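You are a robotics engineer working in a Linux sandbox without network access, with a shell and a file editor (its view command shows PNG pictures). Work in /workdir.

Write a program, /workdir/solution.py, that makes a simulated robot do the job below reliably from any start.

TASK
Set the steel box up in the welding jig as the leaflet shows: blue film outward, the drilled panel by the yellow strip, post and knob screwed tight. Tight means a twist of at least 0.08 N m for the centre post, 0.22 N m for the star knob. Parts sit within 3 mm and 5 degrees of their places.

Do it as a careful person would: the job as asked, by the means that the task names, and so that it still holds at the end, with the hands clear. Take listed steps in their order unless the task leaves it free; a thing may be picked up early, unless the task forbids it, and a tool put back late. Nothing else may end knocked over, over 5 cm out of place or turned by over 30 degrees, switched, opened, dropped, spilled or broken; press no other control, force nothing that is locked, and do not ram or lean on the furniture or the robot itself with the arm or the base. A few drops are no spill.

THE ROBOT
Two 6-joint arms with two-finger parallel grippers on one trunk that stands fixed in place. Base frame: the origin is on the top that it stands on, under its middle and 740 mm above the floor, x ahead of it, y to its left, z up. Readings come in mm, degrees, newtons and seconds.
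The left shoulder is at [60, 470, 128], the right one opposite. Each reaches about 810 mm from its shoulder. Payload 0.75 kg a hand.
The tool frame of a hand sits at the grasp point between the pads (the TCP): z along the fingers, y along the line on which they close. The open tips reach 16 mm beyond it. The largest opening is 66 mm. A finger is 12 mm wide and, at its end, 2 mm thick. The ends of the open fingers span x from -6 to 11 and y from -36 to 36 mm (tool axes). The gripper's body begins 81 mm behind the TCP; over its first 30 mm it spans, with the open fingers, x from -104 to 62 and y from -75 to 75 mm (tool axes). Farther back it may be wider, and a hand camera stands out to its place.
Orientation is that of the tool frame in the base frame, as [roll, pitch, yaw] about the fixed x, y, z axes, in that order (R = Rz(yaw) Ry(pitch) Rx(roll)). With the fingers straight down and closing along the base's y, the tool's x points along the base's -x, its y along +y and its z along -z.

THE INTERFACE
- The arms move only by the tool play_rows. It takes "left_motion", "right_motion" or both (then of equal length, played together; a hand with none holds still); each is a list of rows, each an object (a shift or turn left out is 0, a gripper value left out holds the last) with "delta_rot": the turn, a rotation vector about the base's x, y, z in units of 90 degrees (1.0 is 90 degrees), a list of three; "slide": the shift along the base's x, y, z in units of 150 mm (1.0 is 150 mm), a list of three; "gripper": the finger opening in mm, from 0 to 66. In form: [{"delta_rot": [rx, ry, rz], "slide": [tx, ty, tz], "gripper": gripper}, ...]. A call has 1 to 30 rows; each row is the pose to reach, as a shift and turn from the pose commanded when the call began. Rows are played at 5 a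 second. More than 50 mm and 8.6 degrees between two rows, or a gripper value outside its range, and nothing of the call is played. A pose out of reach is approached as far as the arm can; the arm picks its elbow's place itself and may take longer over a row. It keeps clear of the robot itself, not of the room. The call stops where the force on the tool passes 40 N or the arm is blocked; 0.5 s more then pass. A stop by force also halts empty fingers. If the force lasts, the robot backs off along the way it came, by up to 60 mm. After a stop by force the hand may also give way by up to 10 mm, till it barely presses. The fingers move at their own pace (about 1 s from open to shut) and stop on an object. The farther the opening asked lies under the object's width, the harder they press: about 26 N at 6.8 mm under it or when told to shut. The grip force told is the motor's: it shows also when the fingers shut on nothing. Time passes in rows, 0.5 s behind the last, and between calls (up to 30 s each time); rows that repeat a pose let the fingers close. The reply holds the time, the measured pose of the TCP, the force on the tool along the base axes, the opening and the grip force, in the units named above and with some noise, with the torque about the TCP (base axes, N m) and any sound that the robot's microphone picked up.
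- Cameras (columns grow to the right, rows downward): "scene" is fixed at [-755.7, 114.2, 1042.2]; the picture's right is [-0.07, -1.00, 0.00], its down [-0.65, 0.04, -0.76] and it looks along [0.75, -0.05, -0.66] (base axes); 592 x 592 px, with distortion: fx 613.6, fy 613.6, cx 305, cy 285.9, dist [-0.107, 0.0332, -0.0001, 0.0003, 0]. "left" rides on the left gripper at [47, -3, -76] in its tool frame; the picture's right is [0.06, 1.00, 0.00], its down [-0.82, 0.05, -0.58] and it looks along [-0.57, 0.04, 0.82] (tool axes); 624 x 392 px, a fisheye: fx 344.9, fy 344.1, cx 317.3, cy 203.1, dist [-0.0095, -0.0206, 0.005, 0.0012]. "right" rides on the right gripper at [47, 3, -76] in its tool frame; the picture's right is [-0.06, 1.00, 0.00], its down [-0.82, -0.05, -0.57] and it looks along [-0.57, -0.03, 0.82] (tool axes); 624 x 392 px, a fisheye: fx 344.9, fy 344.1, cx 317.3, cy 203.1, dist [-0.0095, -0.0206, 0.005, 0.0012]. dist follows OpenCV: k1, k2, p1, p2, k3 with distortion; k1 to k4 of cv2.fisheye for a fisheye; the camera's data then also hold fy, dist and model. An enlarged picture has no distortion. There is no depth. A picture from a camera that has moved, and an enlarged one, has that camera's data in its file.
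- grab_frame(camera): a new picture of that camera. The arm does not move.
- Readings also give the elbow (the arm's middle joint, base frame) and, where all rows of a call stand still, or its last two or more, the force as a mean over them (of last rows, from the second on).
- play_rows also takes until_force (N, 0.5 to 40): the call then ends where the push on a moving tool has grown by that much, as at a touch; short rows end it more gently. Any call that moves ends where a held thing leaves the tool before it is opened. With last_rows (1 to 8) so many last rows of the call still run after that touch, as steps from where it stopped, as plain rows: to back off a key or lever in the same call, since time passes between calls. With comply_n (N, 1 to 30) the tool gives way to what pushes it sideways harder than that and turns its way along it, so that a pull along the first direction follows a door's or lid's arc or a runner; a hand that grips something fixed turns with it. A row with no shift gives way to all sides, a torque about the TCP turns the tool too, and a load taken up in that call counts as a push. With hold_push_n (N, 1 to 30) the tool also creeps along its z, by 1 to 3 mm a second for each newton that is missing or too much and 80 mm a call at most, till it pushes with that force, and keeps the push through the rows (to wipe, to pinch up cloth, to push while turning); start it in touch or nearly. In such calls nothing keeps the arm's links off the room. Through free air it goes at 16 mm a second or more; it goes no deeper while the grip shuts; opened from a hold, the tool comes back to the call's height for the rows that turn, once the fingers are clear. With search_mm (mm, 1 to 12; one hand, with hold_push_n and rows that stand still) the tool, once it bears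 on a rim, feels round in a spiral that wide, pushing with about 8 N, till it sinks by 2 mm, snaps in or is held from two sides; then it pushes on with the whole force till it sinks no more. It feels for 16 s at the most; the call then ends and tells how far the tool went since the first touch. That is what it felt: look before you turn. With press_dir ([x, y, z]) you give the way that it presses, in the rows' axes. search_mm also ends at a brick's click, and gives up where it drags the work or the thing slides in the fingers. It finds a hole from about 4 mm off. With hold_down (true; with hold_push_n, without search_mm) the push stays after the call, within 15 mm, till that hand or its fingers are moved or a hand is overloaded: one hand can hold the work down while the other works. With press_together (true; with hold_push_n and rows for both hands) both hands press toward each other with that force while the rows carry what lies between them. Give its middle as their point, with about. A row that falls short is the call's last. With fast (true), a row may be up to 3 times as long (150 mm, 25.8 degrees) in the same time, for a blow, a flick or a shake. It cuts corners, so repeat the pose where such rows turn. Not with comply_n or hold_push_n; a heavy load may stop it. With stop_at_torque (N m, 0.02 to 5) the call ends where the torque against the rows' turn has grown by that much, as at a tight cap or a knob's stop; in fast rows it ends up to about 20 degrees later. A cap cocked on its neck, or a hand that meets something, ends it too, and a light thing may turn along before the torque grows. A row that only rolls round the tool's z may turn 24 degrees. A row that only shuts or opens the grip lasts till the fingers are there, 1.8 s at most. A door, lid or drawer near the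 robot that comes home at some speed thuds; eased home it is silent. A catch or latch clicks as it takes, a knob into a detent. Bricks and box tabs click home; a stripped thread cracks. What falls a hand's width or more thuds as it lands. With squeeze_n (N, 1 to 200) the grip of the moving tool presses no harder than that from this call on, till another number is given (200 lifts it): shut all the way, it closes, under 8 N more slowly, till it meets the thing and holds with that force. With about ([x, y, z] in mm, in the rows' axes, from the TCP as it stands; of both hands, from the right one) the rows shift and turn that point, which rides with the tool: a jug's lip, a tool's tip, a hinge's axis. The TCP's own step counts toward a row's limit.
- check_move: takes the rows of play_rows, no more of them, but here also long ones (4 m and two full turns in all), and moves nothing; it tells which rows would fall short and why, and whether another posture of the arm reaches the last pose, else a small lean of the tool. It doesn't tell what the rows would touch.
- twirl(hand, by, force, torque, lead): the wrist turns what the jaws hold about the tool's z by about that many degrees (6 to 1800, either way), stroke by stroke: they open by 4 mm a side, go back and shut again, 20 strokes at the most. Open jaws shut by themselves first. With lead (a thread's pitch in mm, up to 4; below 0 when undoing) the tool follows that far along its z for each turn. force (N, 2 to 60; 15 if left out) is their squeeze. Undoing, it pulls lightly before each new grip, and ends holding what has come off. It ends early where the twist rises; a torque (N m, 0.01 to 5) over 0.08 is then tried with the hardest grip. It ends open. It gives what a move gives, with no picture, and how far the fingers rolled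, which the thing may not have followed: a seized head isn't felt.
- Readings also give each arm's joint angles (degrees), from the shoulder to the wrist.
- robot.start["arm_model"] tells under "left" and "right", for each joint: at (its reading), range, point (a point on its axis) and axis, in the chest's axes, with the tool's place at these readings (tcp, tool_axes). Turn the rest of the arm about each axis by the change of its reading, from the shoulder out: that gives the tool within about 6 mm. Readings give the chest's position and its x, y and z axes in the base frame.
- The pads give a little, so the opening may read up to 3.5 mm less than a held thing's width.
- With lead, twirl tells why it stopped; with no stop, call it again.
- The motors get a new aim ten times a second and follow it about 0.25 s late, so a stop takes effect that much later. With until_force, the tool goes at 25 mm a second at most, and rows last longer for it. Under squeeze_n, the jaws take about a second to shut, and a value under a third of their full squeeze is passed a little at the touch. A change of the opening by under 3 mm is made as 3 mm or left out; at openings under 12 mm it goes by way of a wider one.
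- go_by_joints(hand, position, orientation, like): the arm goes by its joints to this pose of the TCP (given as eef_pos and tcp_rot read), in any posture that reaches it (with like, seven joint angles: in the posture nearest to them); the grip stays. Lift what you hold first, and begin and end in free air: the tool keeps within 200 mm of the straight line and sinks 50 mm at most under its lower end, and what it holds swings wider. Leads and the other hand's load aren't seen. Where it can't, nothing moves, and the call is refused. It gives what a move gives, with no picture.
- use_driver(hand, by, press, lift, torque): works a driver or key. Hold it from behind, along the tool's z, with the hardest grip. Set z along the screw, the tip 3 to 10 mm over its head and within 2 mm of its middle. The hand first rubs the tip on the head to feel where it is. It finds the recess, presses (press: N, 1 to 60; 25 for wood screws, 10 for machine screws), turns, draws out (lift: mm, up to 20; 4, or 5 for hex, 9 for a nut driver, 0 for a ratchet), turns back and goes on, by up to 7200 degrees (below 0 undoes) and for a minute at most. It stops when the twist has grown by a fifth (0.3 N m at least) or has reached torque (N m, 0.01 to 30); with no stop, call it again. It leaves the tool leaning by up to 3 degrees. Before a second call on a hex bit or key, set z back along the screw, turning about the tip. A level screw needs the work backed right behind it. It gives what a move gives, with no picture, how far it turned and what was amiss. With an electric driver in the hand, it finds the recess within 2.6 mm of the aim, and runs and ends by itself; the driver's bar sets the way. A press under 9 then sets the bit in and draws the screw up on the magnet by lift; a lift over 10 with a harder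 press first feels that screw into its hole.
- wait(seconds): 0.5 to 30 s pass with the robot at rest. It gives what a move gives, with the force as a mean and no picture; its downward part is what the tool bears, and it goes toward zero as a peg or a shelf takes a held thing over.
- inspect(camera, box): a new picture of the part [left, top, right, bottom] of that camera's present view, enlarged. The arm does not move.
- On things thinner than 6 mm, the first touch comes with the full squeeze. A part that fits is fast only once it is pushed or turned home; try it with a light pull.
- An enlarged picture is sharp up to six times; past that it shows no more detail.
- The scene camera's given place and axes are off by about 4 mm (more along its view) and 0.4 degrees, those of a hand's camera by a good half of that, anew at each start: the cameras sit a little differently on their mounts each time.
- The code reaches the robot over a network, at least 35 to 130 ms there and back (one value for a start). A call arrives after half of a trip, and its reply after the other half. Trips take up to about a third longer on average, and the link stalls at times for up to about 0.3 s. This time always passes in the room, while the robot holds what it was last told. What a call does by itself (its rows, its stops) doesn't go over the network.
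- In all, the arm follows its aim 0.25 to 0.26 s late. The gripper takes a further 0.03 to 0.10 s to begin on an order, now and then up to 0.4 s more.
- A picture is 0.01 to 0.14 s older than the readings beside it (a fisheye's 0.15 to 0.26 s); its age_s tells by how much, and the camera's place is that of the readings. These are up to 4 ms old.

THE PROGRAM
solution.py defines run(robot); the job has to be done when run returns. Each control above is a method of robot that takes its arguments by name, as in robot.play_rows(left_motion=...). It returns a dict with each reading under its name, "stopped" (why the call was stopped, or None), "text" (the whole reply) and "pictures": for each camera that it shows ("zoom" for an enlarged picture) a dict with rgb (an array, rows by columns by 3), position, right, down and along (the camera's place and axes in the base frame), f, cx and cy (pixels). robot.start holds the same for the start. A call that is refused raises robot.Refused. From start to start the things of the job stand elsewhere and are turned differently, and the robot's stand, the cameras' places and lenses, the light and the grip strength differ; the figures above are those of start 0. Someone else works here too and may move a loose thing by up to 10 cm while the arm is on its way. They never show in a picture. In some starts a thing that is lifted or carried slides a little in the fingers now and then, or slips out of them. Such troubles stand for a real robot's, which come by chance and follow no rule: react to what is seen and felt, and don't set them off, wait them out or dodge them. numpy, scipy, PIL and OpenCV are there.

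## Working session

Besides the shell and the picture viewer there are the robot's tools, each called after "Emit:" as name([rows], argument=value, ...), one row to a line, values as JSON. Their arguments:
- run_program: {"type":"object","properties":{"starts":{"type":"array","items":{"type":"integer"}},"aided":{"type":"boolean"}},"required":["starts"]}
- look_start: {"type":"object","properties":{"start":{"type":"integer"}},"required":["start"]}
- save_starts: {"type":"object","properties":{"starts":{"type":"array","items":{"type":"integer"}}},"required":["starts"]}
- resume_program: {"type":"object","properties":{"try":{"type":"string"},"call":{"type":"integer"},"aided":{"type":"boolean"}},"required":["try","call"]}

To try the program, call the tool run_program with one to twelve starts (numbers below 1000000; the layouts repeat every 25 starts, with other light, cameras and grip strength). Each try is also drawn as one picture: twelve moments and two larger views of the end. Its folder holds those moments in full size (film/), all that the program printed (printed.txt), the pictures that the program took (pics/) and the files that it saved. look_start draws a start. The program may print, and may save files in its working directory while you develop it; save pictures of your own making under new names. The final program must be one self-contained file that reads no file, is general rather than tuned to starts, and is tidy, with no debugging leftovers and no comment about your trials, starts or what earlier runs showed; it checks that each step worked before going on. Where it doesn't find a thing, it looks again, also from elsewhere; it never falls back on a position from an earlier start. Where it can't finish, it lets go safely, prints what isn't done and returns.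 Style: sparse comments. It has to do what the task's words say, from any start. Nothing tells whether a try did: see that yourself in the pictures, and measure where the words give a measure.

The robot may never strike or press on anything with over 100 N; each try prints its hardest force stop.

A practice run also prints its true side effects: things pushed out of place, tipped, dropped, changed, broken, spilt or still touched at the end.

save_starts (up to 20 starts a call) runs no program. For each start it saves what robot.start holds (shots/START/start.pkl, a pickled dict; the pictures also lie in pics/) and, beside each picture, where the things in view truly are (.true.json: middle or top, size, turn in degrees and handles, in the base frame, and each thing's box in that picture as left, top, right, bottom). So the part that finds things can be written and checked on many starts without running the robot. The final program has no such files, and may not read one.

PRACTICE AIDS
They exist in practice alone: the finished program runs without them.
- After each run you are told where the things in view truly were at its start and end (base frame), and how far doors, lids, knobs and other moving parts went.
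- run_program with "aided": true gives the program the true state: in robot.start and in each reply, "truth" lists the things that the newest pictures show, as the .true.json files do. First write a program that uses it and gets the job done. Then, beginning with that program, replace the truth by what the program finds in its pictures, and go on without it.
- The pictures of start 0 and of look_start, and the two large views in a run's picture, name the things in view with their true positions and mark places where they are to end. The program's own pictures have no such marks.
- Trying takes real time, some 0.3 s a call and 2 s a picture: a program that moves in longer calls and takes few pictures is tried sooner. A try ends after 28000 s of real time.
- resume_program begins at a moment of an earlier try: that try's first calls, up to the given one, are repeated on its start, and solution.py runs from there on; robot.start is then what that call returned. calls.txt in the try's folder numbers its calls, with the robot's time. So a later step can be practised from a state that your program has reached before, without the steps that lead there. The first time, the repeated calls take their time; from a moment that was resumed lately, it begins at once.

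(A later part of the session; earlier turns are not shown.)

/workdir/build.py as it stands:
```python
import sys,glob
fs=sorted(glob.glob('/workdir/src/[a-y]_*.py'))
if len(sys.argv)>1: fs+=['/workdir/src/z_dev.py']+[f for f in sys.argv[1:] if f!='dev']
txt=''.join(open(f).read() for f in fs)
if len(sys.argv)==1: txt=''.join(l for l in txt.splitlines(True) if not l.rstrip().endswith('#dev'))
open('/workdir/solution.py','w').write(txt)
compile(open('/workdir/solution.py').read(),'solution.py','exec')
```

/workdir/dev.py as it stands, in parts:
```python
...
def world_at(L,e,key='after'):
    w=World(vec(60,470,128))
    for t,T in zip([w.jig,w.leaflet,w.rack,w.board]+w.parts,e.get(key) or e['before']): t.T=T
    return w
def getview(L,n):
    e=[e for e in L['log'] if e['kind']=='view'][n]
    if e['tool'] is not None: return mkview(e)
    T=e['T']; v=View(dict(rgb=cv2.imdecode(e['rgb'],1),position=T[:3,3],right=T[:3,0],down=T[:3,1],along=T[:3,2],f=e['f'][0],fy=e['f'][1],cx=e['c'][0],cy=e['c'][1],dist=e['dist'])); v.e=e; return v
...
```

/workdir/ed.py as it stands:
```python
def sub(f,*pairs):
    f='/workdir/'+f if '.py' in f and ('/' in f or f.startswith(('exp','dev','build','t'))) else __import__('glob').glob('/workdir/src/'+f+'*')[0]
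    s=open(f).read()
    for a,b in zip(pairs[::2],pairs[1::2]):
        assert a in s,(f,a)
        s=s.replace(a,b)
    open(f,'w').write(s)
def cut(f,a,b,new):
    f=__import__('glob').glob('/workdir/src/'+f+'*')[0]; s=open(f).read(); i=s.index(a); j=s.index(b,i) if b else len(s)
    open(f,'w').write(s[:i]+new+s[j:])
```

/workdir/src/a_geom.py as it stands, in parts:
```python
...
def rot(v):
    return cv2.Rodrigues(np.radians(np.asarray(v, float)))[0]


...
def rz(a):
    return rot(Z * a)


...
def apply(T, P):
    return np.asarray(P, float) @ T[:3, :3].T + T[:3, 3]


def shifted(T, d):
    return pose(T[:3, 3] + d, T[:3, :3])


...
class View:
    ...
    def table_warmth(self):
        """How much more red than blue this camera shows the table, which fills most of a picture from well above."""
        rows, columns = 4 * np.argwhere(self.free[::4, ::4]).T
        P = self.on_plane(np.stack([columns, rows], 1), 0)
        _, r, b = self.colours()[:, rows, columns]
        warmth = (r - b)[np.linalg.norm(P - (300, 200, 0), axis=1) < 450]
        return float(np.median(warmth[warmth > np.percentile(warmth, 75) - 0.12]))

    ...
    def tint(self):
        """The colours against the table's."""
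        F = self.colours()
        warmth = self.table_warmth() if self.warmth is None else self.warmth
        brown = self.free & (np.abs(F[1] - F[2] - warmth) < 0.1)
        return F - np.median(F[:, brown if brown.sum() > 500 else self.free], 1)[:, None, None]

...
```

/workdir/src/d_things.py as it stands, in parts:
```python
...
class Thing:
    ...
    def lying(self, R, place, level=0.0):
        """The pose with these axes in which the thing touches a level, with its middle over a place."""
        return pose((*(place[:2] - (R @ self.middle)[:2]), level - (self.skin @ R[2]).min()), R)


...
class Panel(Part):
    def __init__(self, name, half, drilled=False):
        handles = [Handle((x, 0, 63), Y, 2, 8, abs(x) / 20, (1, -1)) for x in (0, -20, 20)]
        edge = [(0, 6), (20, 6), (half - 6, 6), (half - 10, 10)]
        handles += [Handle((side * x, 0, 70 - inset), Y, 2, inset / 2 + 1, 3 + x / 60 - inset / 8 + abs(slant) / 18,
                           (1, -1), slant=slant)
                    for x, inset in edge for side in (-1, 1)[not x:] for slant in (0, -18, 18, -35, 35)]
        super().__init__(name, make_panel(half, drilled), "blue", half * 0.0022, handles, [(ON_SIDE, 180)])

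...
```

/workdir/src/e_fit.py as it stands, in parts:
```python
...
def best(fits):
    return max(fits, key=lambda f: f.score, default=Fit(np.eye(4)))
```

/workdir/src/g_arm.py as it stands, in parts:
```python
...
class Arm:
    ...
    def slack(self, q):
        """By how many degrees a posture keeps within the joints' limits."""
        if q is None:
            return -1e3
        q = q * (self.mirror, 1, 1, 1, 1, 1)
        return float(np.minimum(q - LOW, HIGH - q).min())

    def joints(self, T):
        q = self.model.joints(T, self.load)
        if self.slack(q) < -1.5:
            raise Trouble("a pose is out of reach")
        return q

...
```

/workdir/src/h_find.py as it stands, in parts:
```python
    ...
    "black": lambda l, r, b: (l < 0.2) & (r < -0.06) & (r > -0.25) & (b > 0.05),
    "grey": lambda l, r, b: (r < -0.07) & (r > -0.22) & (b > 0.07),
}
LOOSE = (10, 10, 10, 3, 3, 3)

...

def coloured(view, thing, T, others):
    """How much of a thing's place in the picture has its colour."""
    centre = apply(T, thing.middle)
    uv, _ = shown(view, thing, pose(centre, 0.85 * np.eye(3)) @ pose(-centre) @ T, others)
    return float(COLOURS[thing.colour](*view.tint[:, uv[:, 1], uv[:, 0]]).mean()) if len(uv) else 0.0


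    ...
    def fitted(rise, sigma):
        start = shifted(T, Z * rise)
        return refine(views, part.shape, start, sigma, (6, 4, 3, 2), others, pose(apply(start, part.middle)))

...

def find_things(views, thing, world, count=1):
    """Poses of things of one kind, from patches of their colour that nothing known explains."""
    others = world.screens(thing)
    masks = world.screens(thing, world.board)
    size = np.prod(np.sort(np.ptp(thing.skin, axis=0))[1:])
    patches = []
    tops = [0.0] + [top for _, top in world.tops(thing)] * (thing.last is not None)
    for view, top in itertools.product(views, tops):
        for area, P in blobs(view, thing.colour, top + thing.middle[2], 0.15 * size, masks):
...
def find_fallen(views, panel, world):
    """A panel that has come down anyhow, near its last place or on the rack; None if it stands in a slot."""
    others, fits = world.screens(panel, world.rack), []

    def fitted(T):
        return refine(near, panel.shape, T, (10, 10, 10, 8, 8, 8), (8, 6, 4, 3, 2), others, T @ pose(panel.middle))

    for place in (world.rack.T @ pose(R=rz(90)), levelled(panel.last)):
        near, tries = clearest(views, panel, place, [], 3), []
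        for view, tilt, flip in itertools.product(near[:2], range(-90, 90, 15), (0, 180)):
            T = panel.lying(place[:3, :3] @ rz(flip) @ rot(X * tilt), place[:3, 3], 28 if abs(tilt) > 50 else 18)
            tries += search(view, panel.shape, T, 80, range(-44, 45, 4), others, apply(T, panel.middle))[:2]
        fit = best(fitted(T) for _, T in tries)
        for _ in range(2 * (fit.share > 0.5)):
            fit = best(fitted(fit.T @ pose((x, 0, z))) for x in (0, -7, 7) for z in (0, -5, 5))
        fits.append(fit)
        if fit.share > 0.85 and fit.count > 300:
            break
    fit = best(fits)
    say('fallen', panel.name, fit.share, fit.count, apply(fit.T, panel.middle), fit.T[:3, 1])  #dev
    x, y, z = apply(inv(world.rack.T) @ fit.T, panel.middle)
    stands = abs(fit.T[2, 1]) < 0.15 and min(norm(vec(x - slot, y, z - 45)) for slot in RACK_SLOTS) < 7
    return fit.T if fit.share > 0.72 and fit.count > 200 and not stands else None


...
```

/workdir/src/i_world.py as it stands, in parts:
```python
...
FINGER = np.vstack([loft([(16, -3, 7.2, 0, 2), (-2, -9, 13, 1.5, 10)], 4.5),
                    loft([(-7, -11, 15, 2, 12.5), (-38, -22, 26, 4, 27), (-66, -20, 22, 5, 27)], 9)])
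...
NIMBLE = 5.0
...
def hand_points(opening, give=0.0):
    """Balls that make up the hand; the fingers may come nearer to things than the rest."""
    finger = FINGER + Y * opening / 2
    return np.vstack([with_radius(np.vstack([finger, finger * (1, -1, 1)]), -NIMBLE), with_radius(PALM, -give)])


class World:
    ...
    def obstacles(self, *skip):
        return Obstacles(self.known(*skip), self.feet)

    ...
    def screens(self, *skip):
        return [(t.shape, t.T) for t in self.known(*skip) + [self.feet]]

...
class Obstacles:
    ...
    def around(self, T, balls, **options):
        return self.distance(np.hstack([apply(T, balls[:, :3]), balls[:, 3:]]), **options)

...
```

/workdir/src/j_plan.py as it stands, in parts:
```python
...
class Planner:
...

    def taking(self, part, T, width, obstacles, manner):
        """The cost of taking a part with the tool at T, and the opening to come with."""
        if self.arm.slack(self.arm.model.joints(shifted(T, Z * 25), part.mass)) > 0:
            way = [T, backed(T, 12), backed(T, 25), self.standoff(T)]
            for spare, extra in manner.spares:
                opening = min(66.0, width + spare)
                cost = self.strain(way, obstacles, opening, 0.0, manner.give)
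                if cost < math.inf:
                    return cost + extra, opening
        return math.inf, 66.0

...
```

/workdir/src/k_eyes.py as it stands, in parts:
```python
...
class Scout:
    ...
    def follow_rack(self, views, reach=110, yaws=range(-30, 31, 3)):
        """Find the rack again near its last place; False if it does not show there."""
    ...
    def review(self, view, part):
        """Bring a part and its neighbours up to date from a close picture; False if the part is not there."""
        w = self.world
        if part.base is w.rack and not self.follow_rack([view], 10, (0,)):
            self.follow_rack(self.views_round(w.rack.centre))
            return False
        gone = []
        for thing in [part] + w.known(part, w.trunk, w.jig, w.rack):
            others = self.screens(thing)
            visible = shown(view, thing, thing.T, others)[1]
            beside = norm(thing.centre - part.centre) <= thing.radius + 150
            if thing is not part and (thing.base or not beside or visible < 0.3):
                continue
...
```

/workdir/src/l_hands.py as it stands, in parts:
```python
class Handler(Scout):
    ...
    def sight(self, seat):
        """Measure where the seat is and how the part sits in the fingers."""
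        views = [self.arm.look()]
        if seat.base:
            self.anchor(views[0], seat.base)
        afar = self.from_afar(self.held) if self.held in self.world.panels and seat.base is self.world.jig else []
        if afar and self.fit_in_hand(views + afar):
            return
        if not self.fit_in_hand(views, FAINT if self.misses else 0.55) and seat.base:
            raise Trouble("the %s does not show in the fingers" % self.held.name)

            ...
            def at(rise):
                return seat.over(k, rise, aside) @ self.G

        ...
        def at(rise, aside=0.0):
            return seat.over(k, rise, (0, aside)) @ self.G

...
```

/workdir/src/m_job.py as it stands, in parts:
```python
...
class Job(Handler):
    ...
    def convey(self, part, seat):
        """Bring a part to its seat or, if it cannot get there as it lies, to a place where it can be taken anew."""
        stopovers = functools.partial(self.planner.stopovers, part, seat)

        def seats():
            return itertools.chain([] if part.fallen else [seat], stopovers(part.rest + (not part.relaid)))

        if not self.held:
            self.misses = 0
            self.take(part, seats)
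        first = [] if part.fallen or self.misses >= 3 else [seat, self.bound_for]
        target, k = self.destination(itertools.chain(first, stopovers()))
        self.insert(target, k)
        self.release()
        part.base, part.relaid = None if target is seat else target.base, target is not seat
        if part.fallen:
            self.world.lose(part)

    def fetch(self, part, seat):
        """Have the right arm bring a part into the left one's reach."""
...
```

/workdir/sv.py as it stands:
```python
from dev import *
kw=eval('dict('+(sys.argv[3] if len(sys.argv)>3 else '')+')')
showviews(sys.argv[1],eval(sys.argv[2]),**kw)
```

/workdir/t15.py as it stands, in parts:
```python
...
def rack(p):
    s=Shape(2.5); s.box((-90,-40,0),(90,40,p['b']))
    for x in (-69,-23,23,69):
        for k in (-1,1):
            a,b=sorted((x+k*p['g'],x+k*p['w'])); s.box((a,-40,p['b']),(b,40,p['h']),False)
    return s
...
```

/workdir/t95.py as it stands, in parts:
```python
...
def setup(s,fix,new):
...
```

View /tmp/a.png

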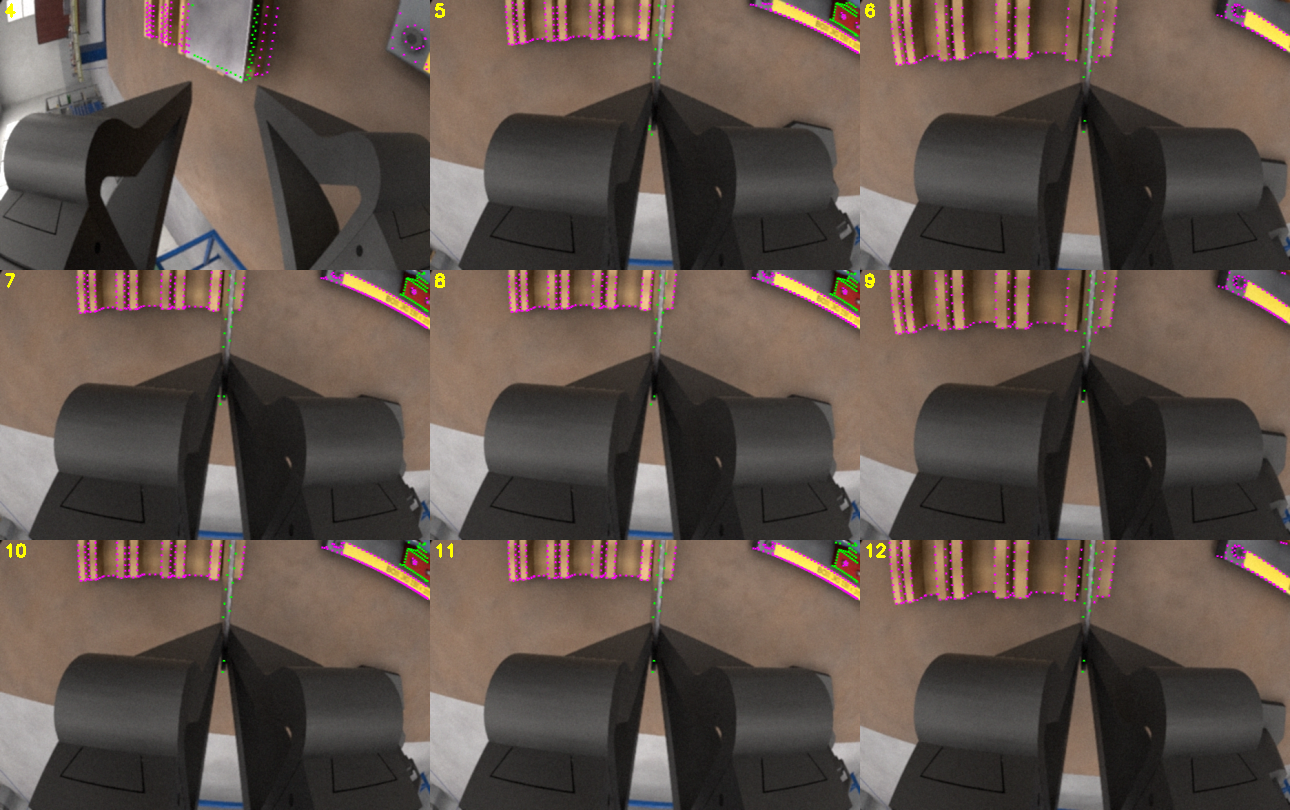

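```bash
cd /workdir; python3 - <<'E'
from ed import *
sub('h_find','''def coloured(view, thing, T, others):
    """How much of a thing's place in the picture has its colour."""
''','''def coloured(view, thing, T, others, colour=None):
    """How much of a thing's place in the picture has a colour, by default its own."""
''','COLOURS[thing.colour](*view.tint[:, uv[:, 1], uv[:, 0]])','COLOURS[colour or thing.colour](*view.tint[:, uv[:, 1], uv[:, 0]])')
sub('h_find','''        fit = best(fitted(T) for _, T in tries)
''','''        fit = best(fitted(T) for _, T in tries if coloured(near[0], panel, T, others, "tan") < 0.2)
''','fit.share > 0.72 and fit.count > 200 and not stands','fit.share > 0.76 and fit.count > 200 and not stands')
sub('l_hands','''0.55) and seat.base:''','''0.55) and seat.base and not self.held.fallen:''')
E
cat > t100.py <<'E'
from dev import *
import time, t38, dev
def say(*a,**k): print(*a)
dev.say=say
for r,ns in (('056_start148',(14,15,16)),('055_start157',(8,9,10)),('054_start148',(78,79,80)),('054_start157',(60,61,62)),('041_start79',(85,86,87)),('043_start53',(60,61,62))):
    L,a,w,es=t38.setup(r); vs=[getview(L,n) for n in ns]; t38.at(w,vs[-1].e)
    w0=world_at(L,getview(L,ns[0]-1).e,'before')
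    p,p0=[(p,q) for p,q in zip(w.panels,w0.panels) if p.T is None][0]; p.last=p0.T
    warm=float(np.median([v.table_warmth() for v in vs]))
    for v in vs: v.warmth=warm
    t=time.time(); p.T=find_fallen(vs,p,w); print(r,'%.1fs'%(time.time()-t), p.T is not None and [coloured(v,p,p.T,w.screens(p,w.rack),'tan') for v in vs])
    T=p.lying(w.rack.T[:3,:3]@rz(90)@rot(X*90),apply(w.rack.T,X*40),28); print('   flat elsewhere',[coloured(v,p,T,w.screens(p,w.rack),'tan') for v in vs])
E
python3 t100.py;  python3 mkresume.py 041_start79 85 "$(cat code_panel.txt)"
```

```text
fallen short panel 0.8782383419689119 678 [395.77 490.58  46.25] [-0.65 -0.76 -0.01]
056_start148 6.5s False
   flat elsewhere [0.2863247863247863, 0.3399122807017544, 0.31981981981981983]
fallen long panel 0.894572025052192 857 [426.01 498.85  45.08] [-0.58 -0.81 -0.  ]
055_start157 12.1s False
   flat elsewhere [0.07248520710059171, 0.06804733727810651, 0.09319526627218935]
fallen short panel 0.9324675324675324 359 [407.28 485.17  27.98] [ 0.01 -0.   -1.  ]
054_start148 7.6s [0.0, 0.0, 0.0]
   flat elsewhere [0.3581730769230769, 0.44017094017094016, 0.0]
fallen long panel 1.0 618 [432.3  511.47  27.93] [ 0.   -0.01 -1.  ]
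054_start157 13.3s [0.0, 0.0, 0.0]
   flat elsewhere [0.0, 0.0, 0.0]
fallen short panel 0.897196261682243 768 [421.52 469.21  28.92] [ 0.01 -0.    1.  ]
041_start79 9.4s [0.0, 0.0, 0.0]
   flat elsewhere [0.33760683760683763, 0.3141025641025641, 0.3806228373702422]
fallen long panel 0.9561068702290076 501 [472.62 450.6   40.47] [-0.15 -0.86  0.49]
043_start53 9.9s [0.0, 0.0, 0.0]
   flat elsewhere [0.22485207100591717, 0.17307692307692307, 0.0]
call [['508', '803.6', 's', 'play_rows'], ['509', '803.7', 's', 'grab_frame'], ['510', '803.9', 's', 'check_move']]
```

```bash
cd /workdir; sed -i "s/'tan'/'ochre'/g; s/p.T=find_fallen(vs,p,w)/p.T=find_fallen(vs,p,w) if '_start148' not in r or r<'055' else None/" t100.py; python3 t100.py | grep -v fallen
```

```text
056_start148 0.0s False
   flat elsewhere [0.014957264957264958, 0.05263157894736842, 0.01126126126126126]
055_start157 12.7s False
   flat elsewhere [0.004437869822485207, 0.016272189349112426, 0.0029585798816568047]
054_start148 7.5s [0.0, 0.0, 0.0]
   flat elsewhere [0.052884615384615384, 0.07692307692307693, 0.0]
054_start157 13.8s [0.0, 0.0, 0.0]
   flat elsewhere [0.0, 0.0, 0.0]
041_start79 9.1s [0.0, 0.0, 0.0]
   flat elsewhere [0.019230769230769232, 0.03205128205128205, 0.0]
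043_start53 9.6s [0.0, 0.0, 0.0]
   flat elsewhere [0.05029585798816568, 0.05917159763313609, 0.0]
```

Emit:
resume_program(try="041_start79", call=509, aided=true)

```text
start 79: the program ran to its end; ended at 963 s after 98 calls; force stops 0; side effects: none; picture: runs/057_start79/film.png
truly, at the start (base frame, mm): slotted block middle [415.0, 94.0, 14.0], turned -9.0 degrees; drilled side panel middle [436.0, 515.0, 45.0], turned -15.0 degrees; slotted block middle [132.0, 108.0, 14.0], turned -178.0 degrees; short side panel middle [425.0, 470.0, 45.0], turned -15.0 degrees; slotted block middle [91.0, 268.0, 14.0], turned -124.0 degrees; long side panel middle [448.0, 559.0, 45.0], turned -15.0 degrees; slotted block middle [287.0, 27.0, 14.0], turned 46.0 degrees; short side panel middle [413.0, 426.0, 45.0], turned -15.0 degrees; purge ring middle [477.0, 160.0, 7.0], turned -47.0 degrees; top cover middle [239.0, -116.0, 15.0], turned 153.0 degrees; thrust washer middle [707.0, 299.0, 5.0], turned -58.0 degrees; centre post middle [624.0, 491.0, 70.0], turned -108.0 degrees; star knob middle [544.0, 265.0, 12.0], turned 148.0 degrees; panel rack middle [430.0, 492.0, 14.0], turned -105.0 degrees; leaflet middle [567.0, 30.0, 133.0], turned -136.0 degrees; peg board middle [601.0, 420.0, 12.0], turned -108.0 degrees
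truly, at the end (base frame, mm): slotted block middle [271.0, 295.0, 30.0], turned -135.0 degrees; drilled side panel middle [279.0, 287.0, 56.0], turned -135.0 degrees; slotted block middle [377.0, 313.0, 30.0], turned 135.0 degrees; short side panel middle [262.0, 197.0, 56.0], turned -45.0 degrees; slotted block middle [359.0, 206.0, 30.0], turned 45.0 degrees; long side panel middle [351.0, 215.0, 56.0], turned 45.0 degrees; slotted block middle [253.0, 189.0, 30.0], turned -45.0 degrees; short side panel middle [369.0, 305.0, 56.0], turned 135.0 degrees; purge ring middle [315.0, 251.0, 23.0], turned 114.0 degrees; top cover middle [239.0, -116.0, 15.0], turned 153.0 degrees; thrust washer middle [707.0, 299.0, 5.0], turned -58.0 degrees; centre post middle [315.0, 251.0, 74.0], turned 120.0 degrees; star knob middle [544.0, 265.0, 12.0], turned 148.0 degrees; leaflet middle [567.0, 30.0, 133.0], turned -136.0 degrees; panel rack middle [430.0, 491.0, 14.0], turned -104.0 degrees
958 v22 DONE
real 96 s, sim 963 s, cpu 33 s, peak 198 MB
```

```bash
cd /workdir; python3 - <<'E'
from ed import *
sub('h_find','''    "grey": lambda l, r, b: (r < -0.07) & (r > -0.22) & (b > 0.07),
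''','''    "grey": lambda l, r, b: (r < -0.07) & (r > -0.22) & (b > 0.07),
    "cool": lambda l, r, b: (r < -0.05) & (b > 0.03),
''','''        fit = best(fitted(T) for _, T in tries if coloured(near[0], panel, T, others, "tan") < 0.2)
''','''        fit = best(fitted(T) for _, T in tries if max(coloured(v, panel, T, others, "cool") for v in near) > 0.6)
''')
E
sed -i "s/'ochre'/'cool'/g; s/ if '_start148' not in r or r<'055' else None//" t100.py; python3 t100.py; python3 mkresume.py 043_start53 60 "$(cat code_panel.txt)"; sed -n 1,32p runs/057_start79/say.txt | cut -c1-150
```

```text
fallen short panel 0.8782383419689119 678 [395.77 490.58  46.25] [-0.65 -0.76 -0.01]
056_start148 6.0s False
   flat elsewhere [0.0, 0.0, 0.0]
fallen long panel 0.894572025052192 857 [426.01 498.85  45.08] [-0.58 -0.81 -0.  ]
055_start157 7.7s False
   flat elsewhere [0.28994082840236685, 0.3136094674556213, 0.04437869822485207]
fallen short panel 0.9324675324675324 359 [407.28 485.17  27.98] [ 0.01 -0.   -1.  ]
054_start148 6.7s [1.0, 1.0, 1.0]
   flat elsewhere [0.0, 0.0, 0.0]
fallen long panel 1.0 618 [432.3  511.47  27.93] [ 0.   -0.01 -1.  ]
054_start157 9.0s [1.0, 1.0, 1.0]
   flat elsewhere [1.0, 0.9970414201183432, 1.0]
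fallen short panel 0.897196261682243 768 [421.52 469.21  28.92] [ 0.01 -0.    1.  ]
041_start79 8.7s [1.0, 1.0, 1.0]
   flat elsewhere [0.0, 0.0, 0.0]
fallen long panel 0.9561068702290076 501 [472.62 450.6   40.47] [-0.15 -0.86  0.49]
043_start53 6.8s [0.9940828402366864, 0.9881656804733728, 1.0]
   flat elsewhere [0.0, 0.09171597633136094, 0.0]
call [['357', '537.1', 's', 'play_rows'], ['358', '537.2', 's', 'grab_frame'], ['359', '537.3', 's', 'check_move']]
805 v0 go 1
807 v1 go 1
811 v2 go 1
816 v3 rack 0.72 482 [-1.2 -0.5 -0.5 -0.1 -0.4 0.1]
816 v3 fallen short panel 0.90 770 [421.3 469.2 26.7] [-0.0 0.0 1.0]
816 v3 plan short panel(421,469,26.7 t90 y-15) cost 9.9 width 2 opening 28 lean 55  [34.2 36.9 102.1 -48.8 81.1 56.4]
816 v3 go 1
831 v4 review short panel(421,469,26.7 t90 y-15) 0.75 211 [1.2 1.2 2.5 0.1 0.3 0.0]
831 v4 review peg board(603,426,4.8 t0 y73) 0.98 172 [-0.8 -2.6 0.5 -0.6 0.0 -0.1]
831 v4 plan short panel(422,466,27.9 t90 y-15) cost 9.9 width 2 opening 28 lean 55  [36.0 30.9 113.9 -59.4 71.0 -124.2]
831 v4 go 2
840 v5 review short panel(422,466,27.9 t90 y-15) 0.82 176 [1.4 -0.6 1.6 -0.2 -0.3 -0.4]
840 v5 plan short panel(423,465,27.4 t90 y-15) cost 10.8 width 2 opening 28 lean 55  [17.0 60.1 56.2 -34.3 109.6 -123.9]
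840 v5 go 1
845 v6 review short panel(423,465,27.4 t90 y-15) 0.77 224 [-1.1 2.0 -2.9 0.7 -0.7 -0.2]
845 v6 plan short panel(422,468,29.0 t90 y-16) cost 9.2 width 2 opening 28 lean 54  [35.2 34.2 106.0 -50.6 78.2 -124.6]
845 v6 go 1
850 v7 review short panel(422,468,29.0 t90 y-16) 0.83 136 [0.3 -0.2 -0.7 -0.4 0.6 0.2]
855 v7 creep -0.74 0.97 [1.0 0.2 1.0 0.2 -0.2 0.1]
856 v7 creep 0.58 1.52 [-0.6 -0.8 -0.8 0.4 -0.4 0.6]
858 v7 at grip [0.2 -0.1 -0.1 0.2 -0.4 1.1]
860 v7 gripped 8.00 [-0.5 0.5 -1.0 0.4 -0.4 1.0]
864 v7 lifted [-0.0 0.8 0.1 -0.0 -0.1 -0.1] 1.40
864 v7 go 1
   HELD short side panel [424.0 468.0 139.0] y-15 t2
868 v8 anchor 0.78 463 [0.5 -0.8 0.2 -0.0 0.1 0.1]
868 v8 in hand short panel 0.86 25 [-0.0 -0.3 0.0 0.1 -0.0 0.2]
   HELD short side panel [427.0 469.0 65.0] y-14 t2
872 v9 anchor 0.74 346 [-0.0 0.1 0.6 -0.0 -0.0 0.2]
872 v9 in hand short panel 0.93 28 [-0.0 -0.2 0.0 0.1 -0.0 0.1]
872 v9 at gate 18 0 0 [0.2 -0.3 1.1 0.1 -0.3 0.3]
873 v9 creep 0.06 0.14 [0.4 0.1 -0.5 0.4 -1.1 0.1]
```

```bash
cd /workdir; python3 - <<'E'
from ed import *
sub('k_eyes','''        if part.base is w.rack and not self.follow_rack([view], 10, (0,)):
''','''        if part.fallen:
            self.follow_rack([view], 10, (0,))
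        elif part.base is w.rack and not self.follow_rack([view], 10, (0,)):
''')
E
python3 mkresume.py 043_start53 60 "$(cat code_panel.txt)"
```

```text
call [['357', '537.1', 's', 'play_rows'], ['358', '537.2', 's', 'grab_frame'], ['359', '537.3', 's', 'check_move']]
```

Emit:
resume_program(try="043_start53", call=358, aided=true)

```text
start 53: the program ran to its end; ended at 860 s after 185 calls; force stops 0; side effects: none; picture: runs/058_start53/film.png
truly, at the start (base frame, mm): slotted block middle [98.0, 278.0, 14.0], turned -42.0 degrees; drilled side panel middle [451.0, 522.0, 45.0], turned -13.0 degrees; slotted block middle [109.0, -14.0, 14.0], turned 42.0 degrees; short side panel middle [441.0, 477.0, 45.0], turned -13.0 degrees; slotted block middle [330.0, 13.0, 14.0], turned 176.0 degrees; long side panel middle [462.0, 566.0, 45.0], turned -13.0 degrees; slotted block middle [45.0, 168.0, 14.0], turned -44.0 degrees; short side panel middle [431.0, 432.0, 45.0], turned -13.0 degrees; purge ring middle [619.0, 539.0, 7.0], turned 156.0 degrees; top cover middle [38.0, -165.0, 15.0], turned 126.0 degrees; thrust washer middle [453.0, 154.0, 5.0], turned 62.0 degrees; centre post middle [647.0, 306.0, 70.0], turned -137.0 degrees; star knob middle [489.0, 210.0, 16.0], turned 136.0 degrees; panel rack middle [446.0, 499.0, 14.0], turned -103.0 degrees; peg board middle [592.0, 255.0, 12.0], turned -137.0 degrees
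truly, at the end (base frame, mm): slotted block middle [342.0, 278.0, 30.0], turned 135.0 degrees; drilled side panel middle [244.0, 252.0, 56.0], turned -135.0 degrees; slotted block middle [217.0, 154.0, 30.0], turned -45.0 degrees; short side panel middle [440.0, 454.0, 45.0], turned -9.0 degrees; slotted block middle [235.0, 259.0, 30.0], turned -135.0 degrees; long side panel middle [475.0, 439.0, 44.0], turned -10.0 degrees; slotted block middle [324.0, 171.0, 30.0], turned 45.0 degrees; short side panel middle [432.0, 407.0, 45.0], turned -10.0 degrees; purge ring middle [279.0, 216.0, 23.0], turned 80.0 degrees; top cover middle [38.0, -165.0, 15.0], turned 126.0 degrees; thrust washer middle [453.0, 154.0, 5.0], turned 62.0 degrees; centre post middle [279.0, 216.0, 74.0], turned 102.0 degrees; star knob middle [489.0, 210.0, 16.0], turned 135.0 degrees; panel rack middle [442.0, 476.0, 14.0], turned -99.0 degrees; peg board middle [592.0, 255.0, 12.0], turned -137.0 degrees; leaflet middle [551.0, 4.0, 133.0], turned -135.0 degrees
573 v4 TROUBLE the long panel was missed
591 v5 TROUBLE the long panel was missed
650 v10 TROUBLE the long panel was missed
675 v11 TROUBLE the long panel was missed
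699 v12 TROUBLE the long panel was missed
716 v13 TROUBLE the long panel was missed
742 v14 TROUBLE the long panel was missed
763 v15 TROUBLE the long panel was missed
787 v16 TROUBLE the long panel was missed
809 v17 TROUBLE the long panel was missed
832 v18 TROUBLE the long panel was missed
856 v19 TROUBLE the long panel was missed
Stopped because the long panel cannot be brought to its place. Not done: set the long panel in place, set the short panel in place, set the short panel in place, set the cover in place, set the washer in place, set the star knob in place, tighten the centre post, tighten the star knob.
real 144 s, sim 860 s, cpu 31 s, peak 194 MB
```

```bash
cd /workdir; sed -n 1,40p runs/058_start53/say.txt | cut -c1-150
```

```text
538 v0 go 1
540 v1 go 1
544 v2 go 1
550 v3 rack 0.89 718 [-1.5 0.2 -1.3 -0.2 0.2 -0.2]
550 v3 fallen long panel 0.81 335 [472.8 452.2 43.9] [0.2 0.9 -0.5]
550 v3 plan long panel(473,452,43.9 t30 y-14) cost 1.8 width 2 opening 28 lean 28  [11.5 36.7 77.6 -25.8 79.6 28.7]
550 v3 go 1
562 v4 rack 0.71 312 [1.5 -0.2 1.2 0.0 -0.0 -0.0]
562 v4 review long panel(473,452,43.9 t30 y-14) 0.81 78 [-3.2 -0.2 -0.6 -0.6 0.1 0.2]
562 v4 review peg board(587,254,4.7 t0 y42) 0.91 90 [-0.8 -0.9 0.4 -0.1 -0.1 -0.0]
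568 v4 creep -1.02 0.34 [0.5 -0.6 1.1 1.2 0.0 -1.2]
569 v4 creep 1.24 0.68 [-2.5 0.5 -2.3 0.0 0.3 0.1]
570 v4 at grip [0.1 0.1 0.1 0.0 -0.4 0.5]
571 v4 gripped 7.60 [-2.3 -6.3 0.1 -0.5 0.1 -0.3]
573 v4 TROUBLE the long panel was missed
573 v4 recover 27.80 False
576 v4 plan long panel(470,453,43.6 t30 y-14) cost 1.8 width 2 opening 28 lean 29  [12.3 35.6 79.8 -26.2 79.3 -150.2]
576 v4 go 1
   TRUTH short side panel [430.0 430.0 45.0] y-12 t0
582 v5 rack 0.66 445 [-1.9 -0.5 0.0 -0.0 0.1 0.8]
582 v5 review long panel(470,453,43.6 t30 y-14) 0.62 40 [-0.3 -1.4 -1.0 0.1 0.1 -0.3]
586 v5 creep -0.70 0.43 [0.2 -0.3 0.8 1.1 0.3 -1.3]
587 v5 creep -0.37 0.02 [-0.1 0.5 -0.2 0.2 -0.3 0.2]
587 v5 at grip [-0.1 0.5 -0.2 0.2 -0.3 0.2]
588 v5 gripped 7.90 [-2.3 4.0 -2.5 0.3 0.2 0.4]
591 v5 TROUBLE the long panel was missed
591 v5 recover 28.10 False
594 v5 plan long panel(469,451,43.4 t30 y-14) cost 2.1 width 2 opening 28 lean 31  [9.8 42.5 68.8 -21.9 90.8 25.9]
594 v5 go 1
   TRUTH short side panel [442.0 464.0 45.0] y-12 t4
   TRUTH long side panel [479.0 447.0 44.0] y-12 t18
   TRUTH short side panel [432.0 417.0 45.0] y-12 t0
   TRUTH panel rack [444.0 485.0 14.0] y-102 t0
600 v6 rack 0.55 217 [-11.7 8.2 0.3 -0.1 -0.0 0.4]
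600 v6 review long panel(469,451,43.4 t30 y-14) 0.08 10 [-0.4 0.3 0.1 0.1 0.4 -1.0]
600 v6 go 1
603 v7 go 1
   TRUTH leaflet [551.0 4.0 133.0] y-135 t0
606 v8 go 1
612 v9 rack 0.75 711 [-13.6 -1.4 0.1 0.4 -0.3 0.8]
```

```bash
cd /workdir; python3 sv.py 058_start53 "[1,2,3,4,5,10]" "size=430,cols=3"; sed -n 40,62p runs/058_start53/say.txt | cut -c1-150
```

```text
612 v9 rack 0.75 711 [-13.6 -1.4 0.1 0.4 -0.3 0.8]
612 v9 fallen long panel 0.78 643 [474.3 444.7 42.8] [-0.2 -0.9 0.3]
612 v9 plan long panel(474,445,42.8 t18 y167) cost 1.4 width 2 opening 28 lean 16  [4.9 32.5 80.6 -14.9 74.1 -160.4]
612 v9 go 1
634 v10 rack 0.56 388 [1.3 -0.3 0.8 0.3 0.0 0.3]
634 v10 review long panel(474,445,42.8 t18 y167) 0.94 59 [1.0 -0.1 -0.4 0.1 0.2 0.3]
638 v10 creep 0.48 1.25 [0.0 -0.7 -0.4 0.6 0.4 -0.5]
639 v10 creep 1.57 1.60 [-1.3 0.2 -1.1 0.1 -0.2 0.3]
643 v10 at grip [-0.7 -0.7 -0.9 -0.2 -0.3 0.2]
649 v10 gripped 6.50 [-1.2 -3.0 -0.7 -0.6 -0.2 0.2]
650 v10 TROUBLE the long panel was missed
650 v10 recover 28.30 False
653 v10 plan long panel(473,445,42.5 t18 y167) cost 1.2 width 2 opening 28 lean 16  [4.6 33.2 79.4 -15.0 74.3 18.9]
653 v10 go 1
659 v11 rack 0.74 305 [0.5 1.4 -0.2 -0.0 0.4 -0.2]
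659 v11 review long panel(473,445,42.5 t18 y167) 0.71 45 [-2.0 1.6 -0.0 0.1 0.5 1.9]
659 v11 review peg board(587,252,5.1 t0 y42) 0.93 76 [0.3 0.9 0.2 -0.1 -0.0 0.1]
664 v11 creep 0.70 0.38 [-0.7 -1.1 -1.4 0.5 0.5 -0.7]
666 v11 creep 1.56 1.44 [-0.5 0.6 -1.3 0.0 -0.5 0.1]
668 v11 at grip [0.5 -0.7 -0.8 -0.3 -0.8 0.0]
674 v11 gripped 6.30 [0.1 -3.6 -0.8 -0.8 -0.7 0.0]
675 v11 TROUBLE the long panel was missed
675 v11 recover 28.30 False
```

View /tmp/a.png

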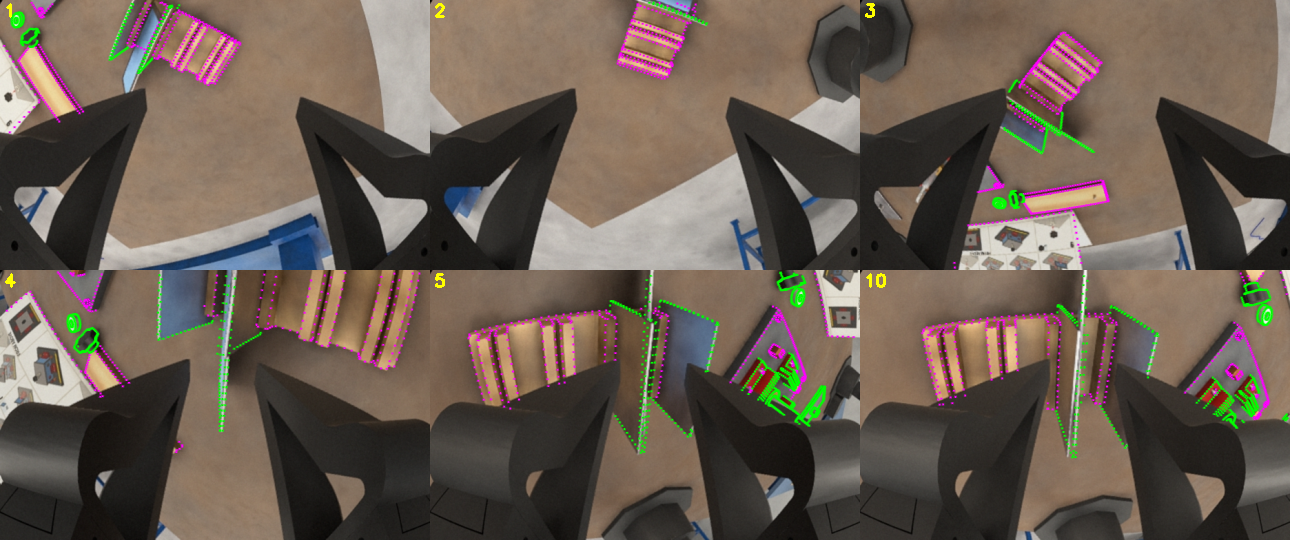

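```bash
cd /workdir; python3 - <<'E'
from ed import *
sub('d_things','''        edge = [(0, 6), (20, 6), (half - 6, 6), (half - 10, 10)]
''','''        edge = [(x, 6) for x in range(0, half - 10, 20)] + [(half - 6, 6), (half - 10, 10)]
''')
sub('j_plan','''    def taking(self, part, T, width, obstacles, manner):
        """The cost of taking a part with the tool at T, and the opening to come with."""
        if self.arm.slack(self.arm.model.joints(shifted(T, Z * 25), part.mass)) > 0:
''','''    def shuts_freely(self, panel, T):
        """Whether the fingers would pinch a panel without catching what it lies on or leans against."""
        fingers = np.vstack([hand_points(opening)[:2 * len(FINGER)] for opening in (5, 13, 21)])
        return self.world.obstacles(panel).around(T, fingers) > NIMBLE + 0.5

    def taking(self, part, T, width, obstacles, manner):
        """The cost of taking a part with the tool at T, and the opening to come with."""
        if (self.arm.slack(self.arm.model.joints(shifted(T, Z * 25), part.mass)) > 0
                and (not part.fallen or self.shuts_freely(part, T))):
''')
E
python3 t99.py;  python3 mkresume.py 043_start53 60 "$(cat code_panel.txt)"
```

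```text
054_start148 short panel last [423.42 402.08 117.85] 136.490738701534 was [426.05 525.16  45.3 ] 138.03488188930805
fallen short panel 0.9324675324675324 359 [407.28 485.17  27.98] [ 0.01 -0.   -1.  ]
4.2s
0.2s
cost 8.7 gripcost 4.4 o28 lean 55 final lean 0 tips [40.  0. 54.] q [-29.78  17.18 138.62  87.47  54.21 121.43] [   9.08    9.07  110.99    4.15   60.46 -127.  ] palm 10.4
054_start157 long panel last [452.91 538.38 173.07] 143.4886770527879 was [451.16 538.34  44.33] 143.92097278422312
fallen long panel 1.0 618 [432.3  511.47  27.93] [ 0.   -0.01 -1.  ]
5.7s
0.4s
cost 8.3 gripcost 4.8 o28 lean 55 final lean 0 tips [-65.   0.  54.] q [  28.87   53.52   69.31  -17.74  107.15 -106.4 ] [-1.38 28.   85.17  3.42 65.44 39.03] palm 10.3
041_start79 short panel last [419.5  445.78 221.62] 165.12520054037137 was [425.76 475.56  44.22] 166.000227330953
fallen short panel 0.897196261682243 768 [421.52 469.21  28.92] [ 0.01 -0.    1.  ]
5.9s
0.7s
cost 9.5 gripcost 4.4 o28 lean 54 final lean 35 tips [36.56  0.   55.09] q [ 35.61  31.15 111.77 -58.03  71.61  53.13] [ 21.62   1.64 127.78 -46.87  28.9   72.88] palm 13.2
043_start53 long panel last [446.01 371.14 140.87] -167.51922279683373 was [457.95 565.69  44.82] 166.82485759352295
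fallen long panel 0.9561068702290076 501 [472.62 450.6   40.47] [-0.15 -0.86  0.49]
6.4s
0.2s
cost 2.6 gripcost 1.0 o28 lean 29 final lean 4 tips [-20.7    0.    55.03] q [ 10.38  40.7   72.14 -26.21  80.99  27.15] [ 7.05 24.15 90.91 -1.57 59.55 19.83] palm 93.8
049_start104 drilled panel last [439.13 522.08 179.05] 167.01186480173322 was [436.28 520.76  45.  ] 166.03650316449483
fallen drilled panel 0.839173405211141 934 [443.81 519.24  44.4 ] [-0.24 -0.97  0.  ]
11.7s
0.2s
cost 0.9 gripcost 0.0 o28 lean 0 final lean 0 tips [ 0.  0. 55.] q [ 7.16 23.18 92.28 -2.31 65.14 22.34] [ 7.45 21.85 94.06 -2.08 64.49 22.66] palm 151.5
call [['357', '537.1', 's', 'play_rows'], ['358', '537.2', 's', 'grab_frame'], ['359', '537.3', 's', 'check_move']]
```

Emit:
resume_program(try="043_start53", call=358, aided=true)

```text
start 53: the program ran to its end; ended at 691 s after 112 calls; force stops 0; side effects: none; picture: runs/059_start53/film.png
truly, at the start (base frame, mm): slotted block middle [98.0, 278.0, 14.0], turned -42.0 degrees; drilled side panel middle [451.0, 522.0, 45.0], turned -13.0 degrees; slotted block middle [109.0, -14.0, 14.0], turned 42.0 degrees; short side panel middle [441.0, 477.0, 45.0], turned -13.0 degrees; slotted block middle [330.0, 13.0, 14.0], turned 176.0 degrees; long side panel middle [462.0, 566.0, 45.0], turned -13.0 degrees; slotted block middle [45.0, 168.0, 14.0], turned -44.0 degrees; short side panel middle [431.0, 432.0, 45.0], turned -13.0 degrees; purge ring middle [619.0, 539.0, 7.0], turned 156.0 degrees; top cover middle [38.0, -165.0, 15.0], turned 126.0 degrees; thrust washer middle [453.0, 154.0, 5.0], turned 62.0 degrees; centre post middle [647.0, 306.0, 70.0], turned -137.0 degrees; star knob middle [489.0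, 210.0, 16.0], turned 136.0 degrees; panel rack middle [446.0, 499.0, 14.0], turned -103.0 degrees; peg board middle [592.0, 255.0, 12.0], turned -137.0 degrees
truly, at the end (base frame, mm): slotted block middle [342.0, 278.0, 30.0], turned 135.0 degrees; drilled side panel middle [244.0, 252.0, 56.0], turned -135.0 degrees; slotted block middle [217.0, 154.0, 30.0], turned -45.0 degrees; short side panel middle [442.0, 478.0, 45.0], turned -13.0 degrees; slotted block middle [235.0, 259.0, 30.0], turned -135.0 degrees; long side panel middle [315.0, 179.0, 56.0], turned 45.0 degrees; slotted block middle [324.0, 171.0, 30.0], turned 45.0 degrees; short side panel middle [431.0, 432.0, 45.0], turned -13.0 degrees; purge ring middle [279.0, 216.0, 23.0], turned 80.0 degrees; top cover middle [38.0, -165.0, 15.0], turned 126.0 degrees; thrust washer middle [453.0, 154.0, 5.0], turned 62.0 degrees; centre post middle [279.0, 216.0, 74.0], turned 102.0 degrees; star knob middle [489.0, 210.0, 16.0], turned 135.0 degrees; leaflet middle [551.0, 4.0, 133.0], turned -135.0 degrees; peg board middle [592.0, 255.0, 12.0], turned -137.0 degrees; panel rack middle [446.0, 498.0, 14.0], turned -103.0 degrees
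686 v23 DONE
real 96 s, sim 691 s, cpu 24 s, peak 200 MB
```

```bash
cd /workdir; sed -n 1,44p runs/059_start53/say.txt | cut -c1-150
```

```text
538 v0 go 1
540 v1 go 1
544 v2 go 1
549 v3 rack 0.88 716 [-1.2 -0.7 -1.3 -0.2 0.1 -0.2]
549 v3 fallen long panel 0.84 342 [472.4 452.7 44.1] [0.2 0.9 -0.5]
549 v3 plan long panel(472,453,44.1 t29 y-13) cost 2.7 width 2 opening 28 lean 28  [10.5 39.7 72.8 -26.0 80.4 27.1]
549 v3 go 1
562 v4 rack 0.73 235 [1.8 0.5 0.7 0.0 -0.1 -0.0]
562 v4 review long panel(472,453,44.1 t29 y-13) 0.85 91 [-2.9 0.1 -0.2 -0.3 -0.1 0.5]
562 v4 review peg board(587,254,4.7 t0 y42) 0.96 106 [-0.6 -0.9 -0.5 -0.1 -0.1 0.2]
562 v4 plan long panel(470,454,44.1 t30 y-13) cost 3.1 width 2 opening 28 lean 33  [8.7 48.1 59.7 -20.2 97.5 -156.9]
562 v4 go 1
568 v5 rack 0.61 395 [-1.5 0.5 -0.1 0.4 0.5 0.6]
568 v5 review long panel(470,454,44.1 t30 y-13) 0.71 58 [-0.0 -1.0 -0.5 0.1 0.1 -0.4]
574 v5 creep 1.06 1.80 [0.9 -0.8 -0.5 1.3 -1.2 -0.7]
576 v5 creep -0.02 0.82 [0.5 1.2 -0.2 0.0 -1.6 0.4]
578 v5 at grip [-0.3 -0.3 -0.4 0.1 -0.0 0.0]
579 v5 gripped 1.30 [-0.4 -0.3 -0.6 -0.0 -0.1 -0.1]
582 v5 lifted [0.7 -0.3 2.0 -0.3 -0.2 -0.2] 1.30
582 v5 go 2
   HELD long side panel [447.0 522.0 135.0] y168 t1
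589 v6 anchor 0.71 405 [0.7 -0.1 0.1 -0.0 -0.2 -0.6]
589 v6 in hand long panel 0.87 90 [0.0 0.1 0.1 0.2 0.0 -0.2]
   HELD long side panel [448.0 522.0 64.0] y167 t1
598 v7 anchor 0.68 455 [0.5 -0.2 0.2 -0.0 -0.3 0.1]
598 v7 in hand long panel 0.85 113 [0.0 0.0 0.2 -2.9 0.0 0.5]
603 v7 at gate 18 0 0 [-0.4 -0.3 0.1 -0.1 0.1 -0.0]
604 v7 creep 8.06 13.88 [-2.8 -0.9 -8.1 -0.0 0.0 -0.4]
   HELD long side panel [447.0 520.0 64.0] y167 t3
606 v8 anchor 0.69 459 [0.1 -0.0 -0.1 -0.0 -0.1 -0.0]
606 v8 in hand long panel 0.87 90 [0.0 0.1 0.0 0.1 0.1 0.1]
610 v8 at gate 18 0 0 [0.3 -0.1 -0.2 0.3 -1.0 -0.1]
611 v8 creep 7.77 13.41 [-2.7 -1.1 -8.4 -0.1 0.9 -0.6]
   HELD long side panel [447.0 520.0 64.0] y167 t3
616 v9 anchor 0.71 469 [0.0 -0.3 0.3 -0.0 -0.1 0.2]
616 v9 in hand long panel 0.79 81 [0.0 0.1 0.0 0.0 0.1 0.1]
616 v9 at gate 18 0 0.90 [0.2 -0.1 -0.3 0.3 -0.1 0.2]
617 v9 creep 7.35 16.06 [-2.0 -1.1 -7.8 0.6 -0.1 -0.2]
   HELD long side panel [448.0 521.0 63.0] y167 t3
620 v10 anchor 0.72 492 [-0.2 0.1 0.0 -0.0 -0.1 -0.1]
620 v10 in hand long panel 0.83 87 [0.0 -0.2 0.1 0.1 0.1 -0.3]
625 v10 at gate 18 0 -0.90 [0.4 0.0 0.4 0.6 -1.1 -0.1]
626 v10 creep 0.05 1.33 [0.3 -1.6 -0.4 0.2 -0.3 -0.3]
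627 v10 creep 0.79 1.31 [0.3 -1.5 -0.1 0.5 -0.7 -0.3]
```

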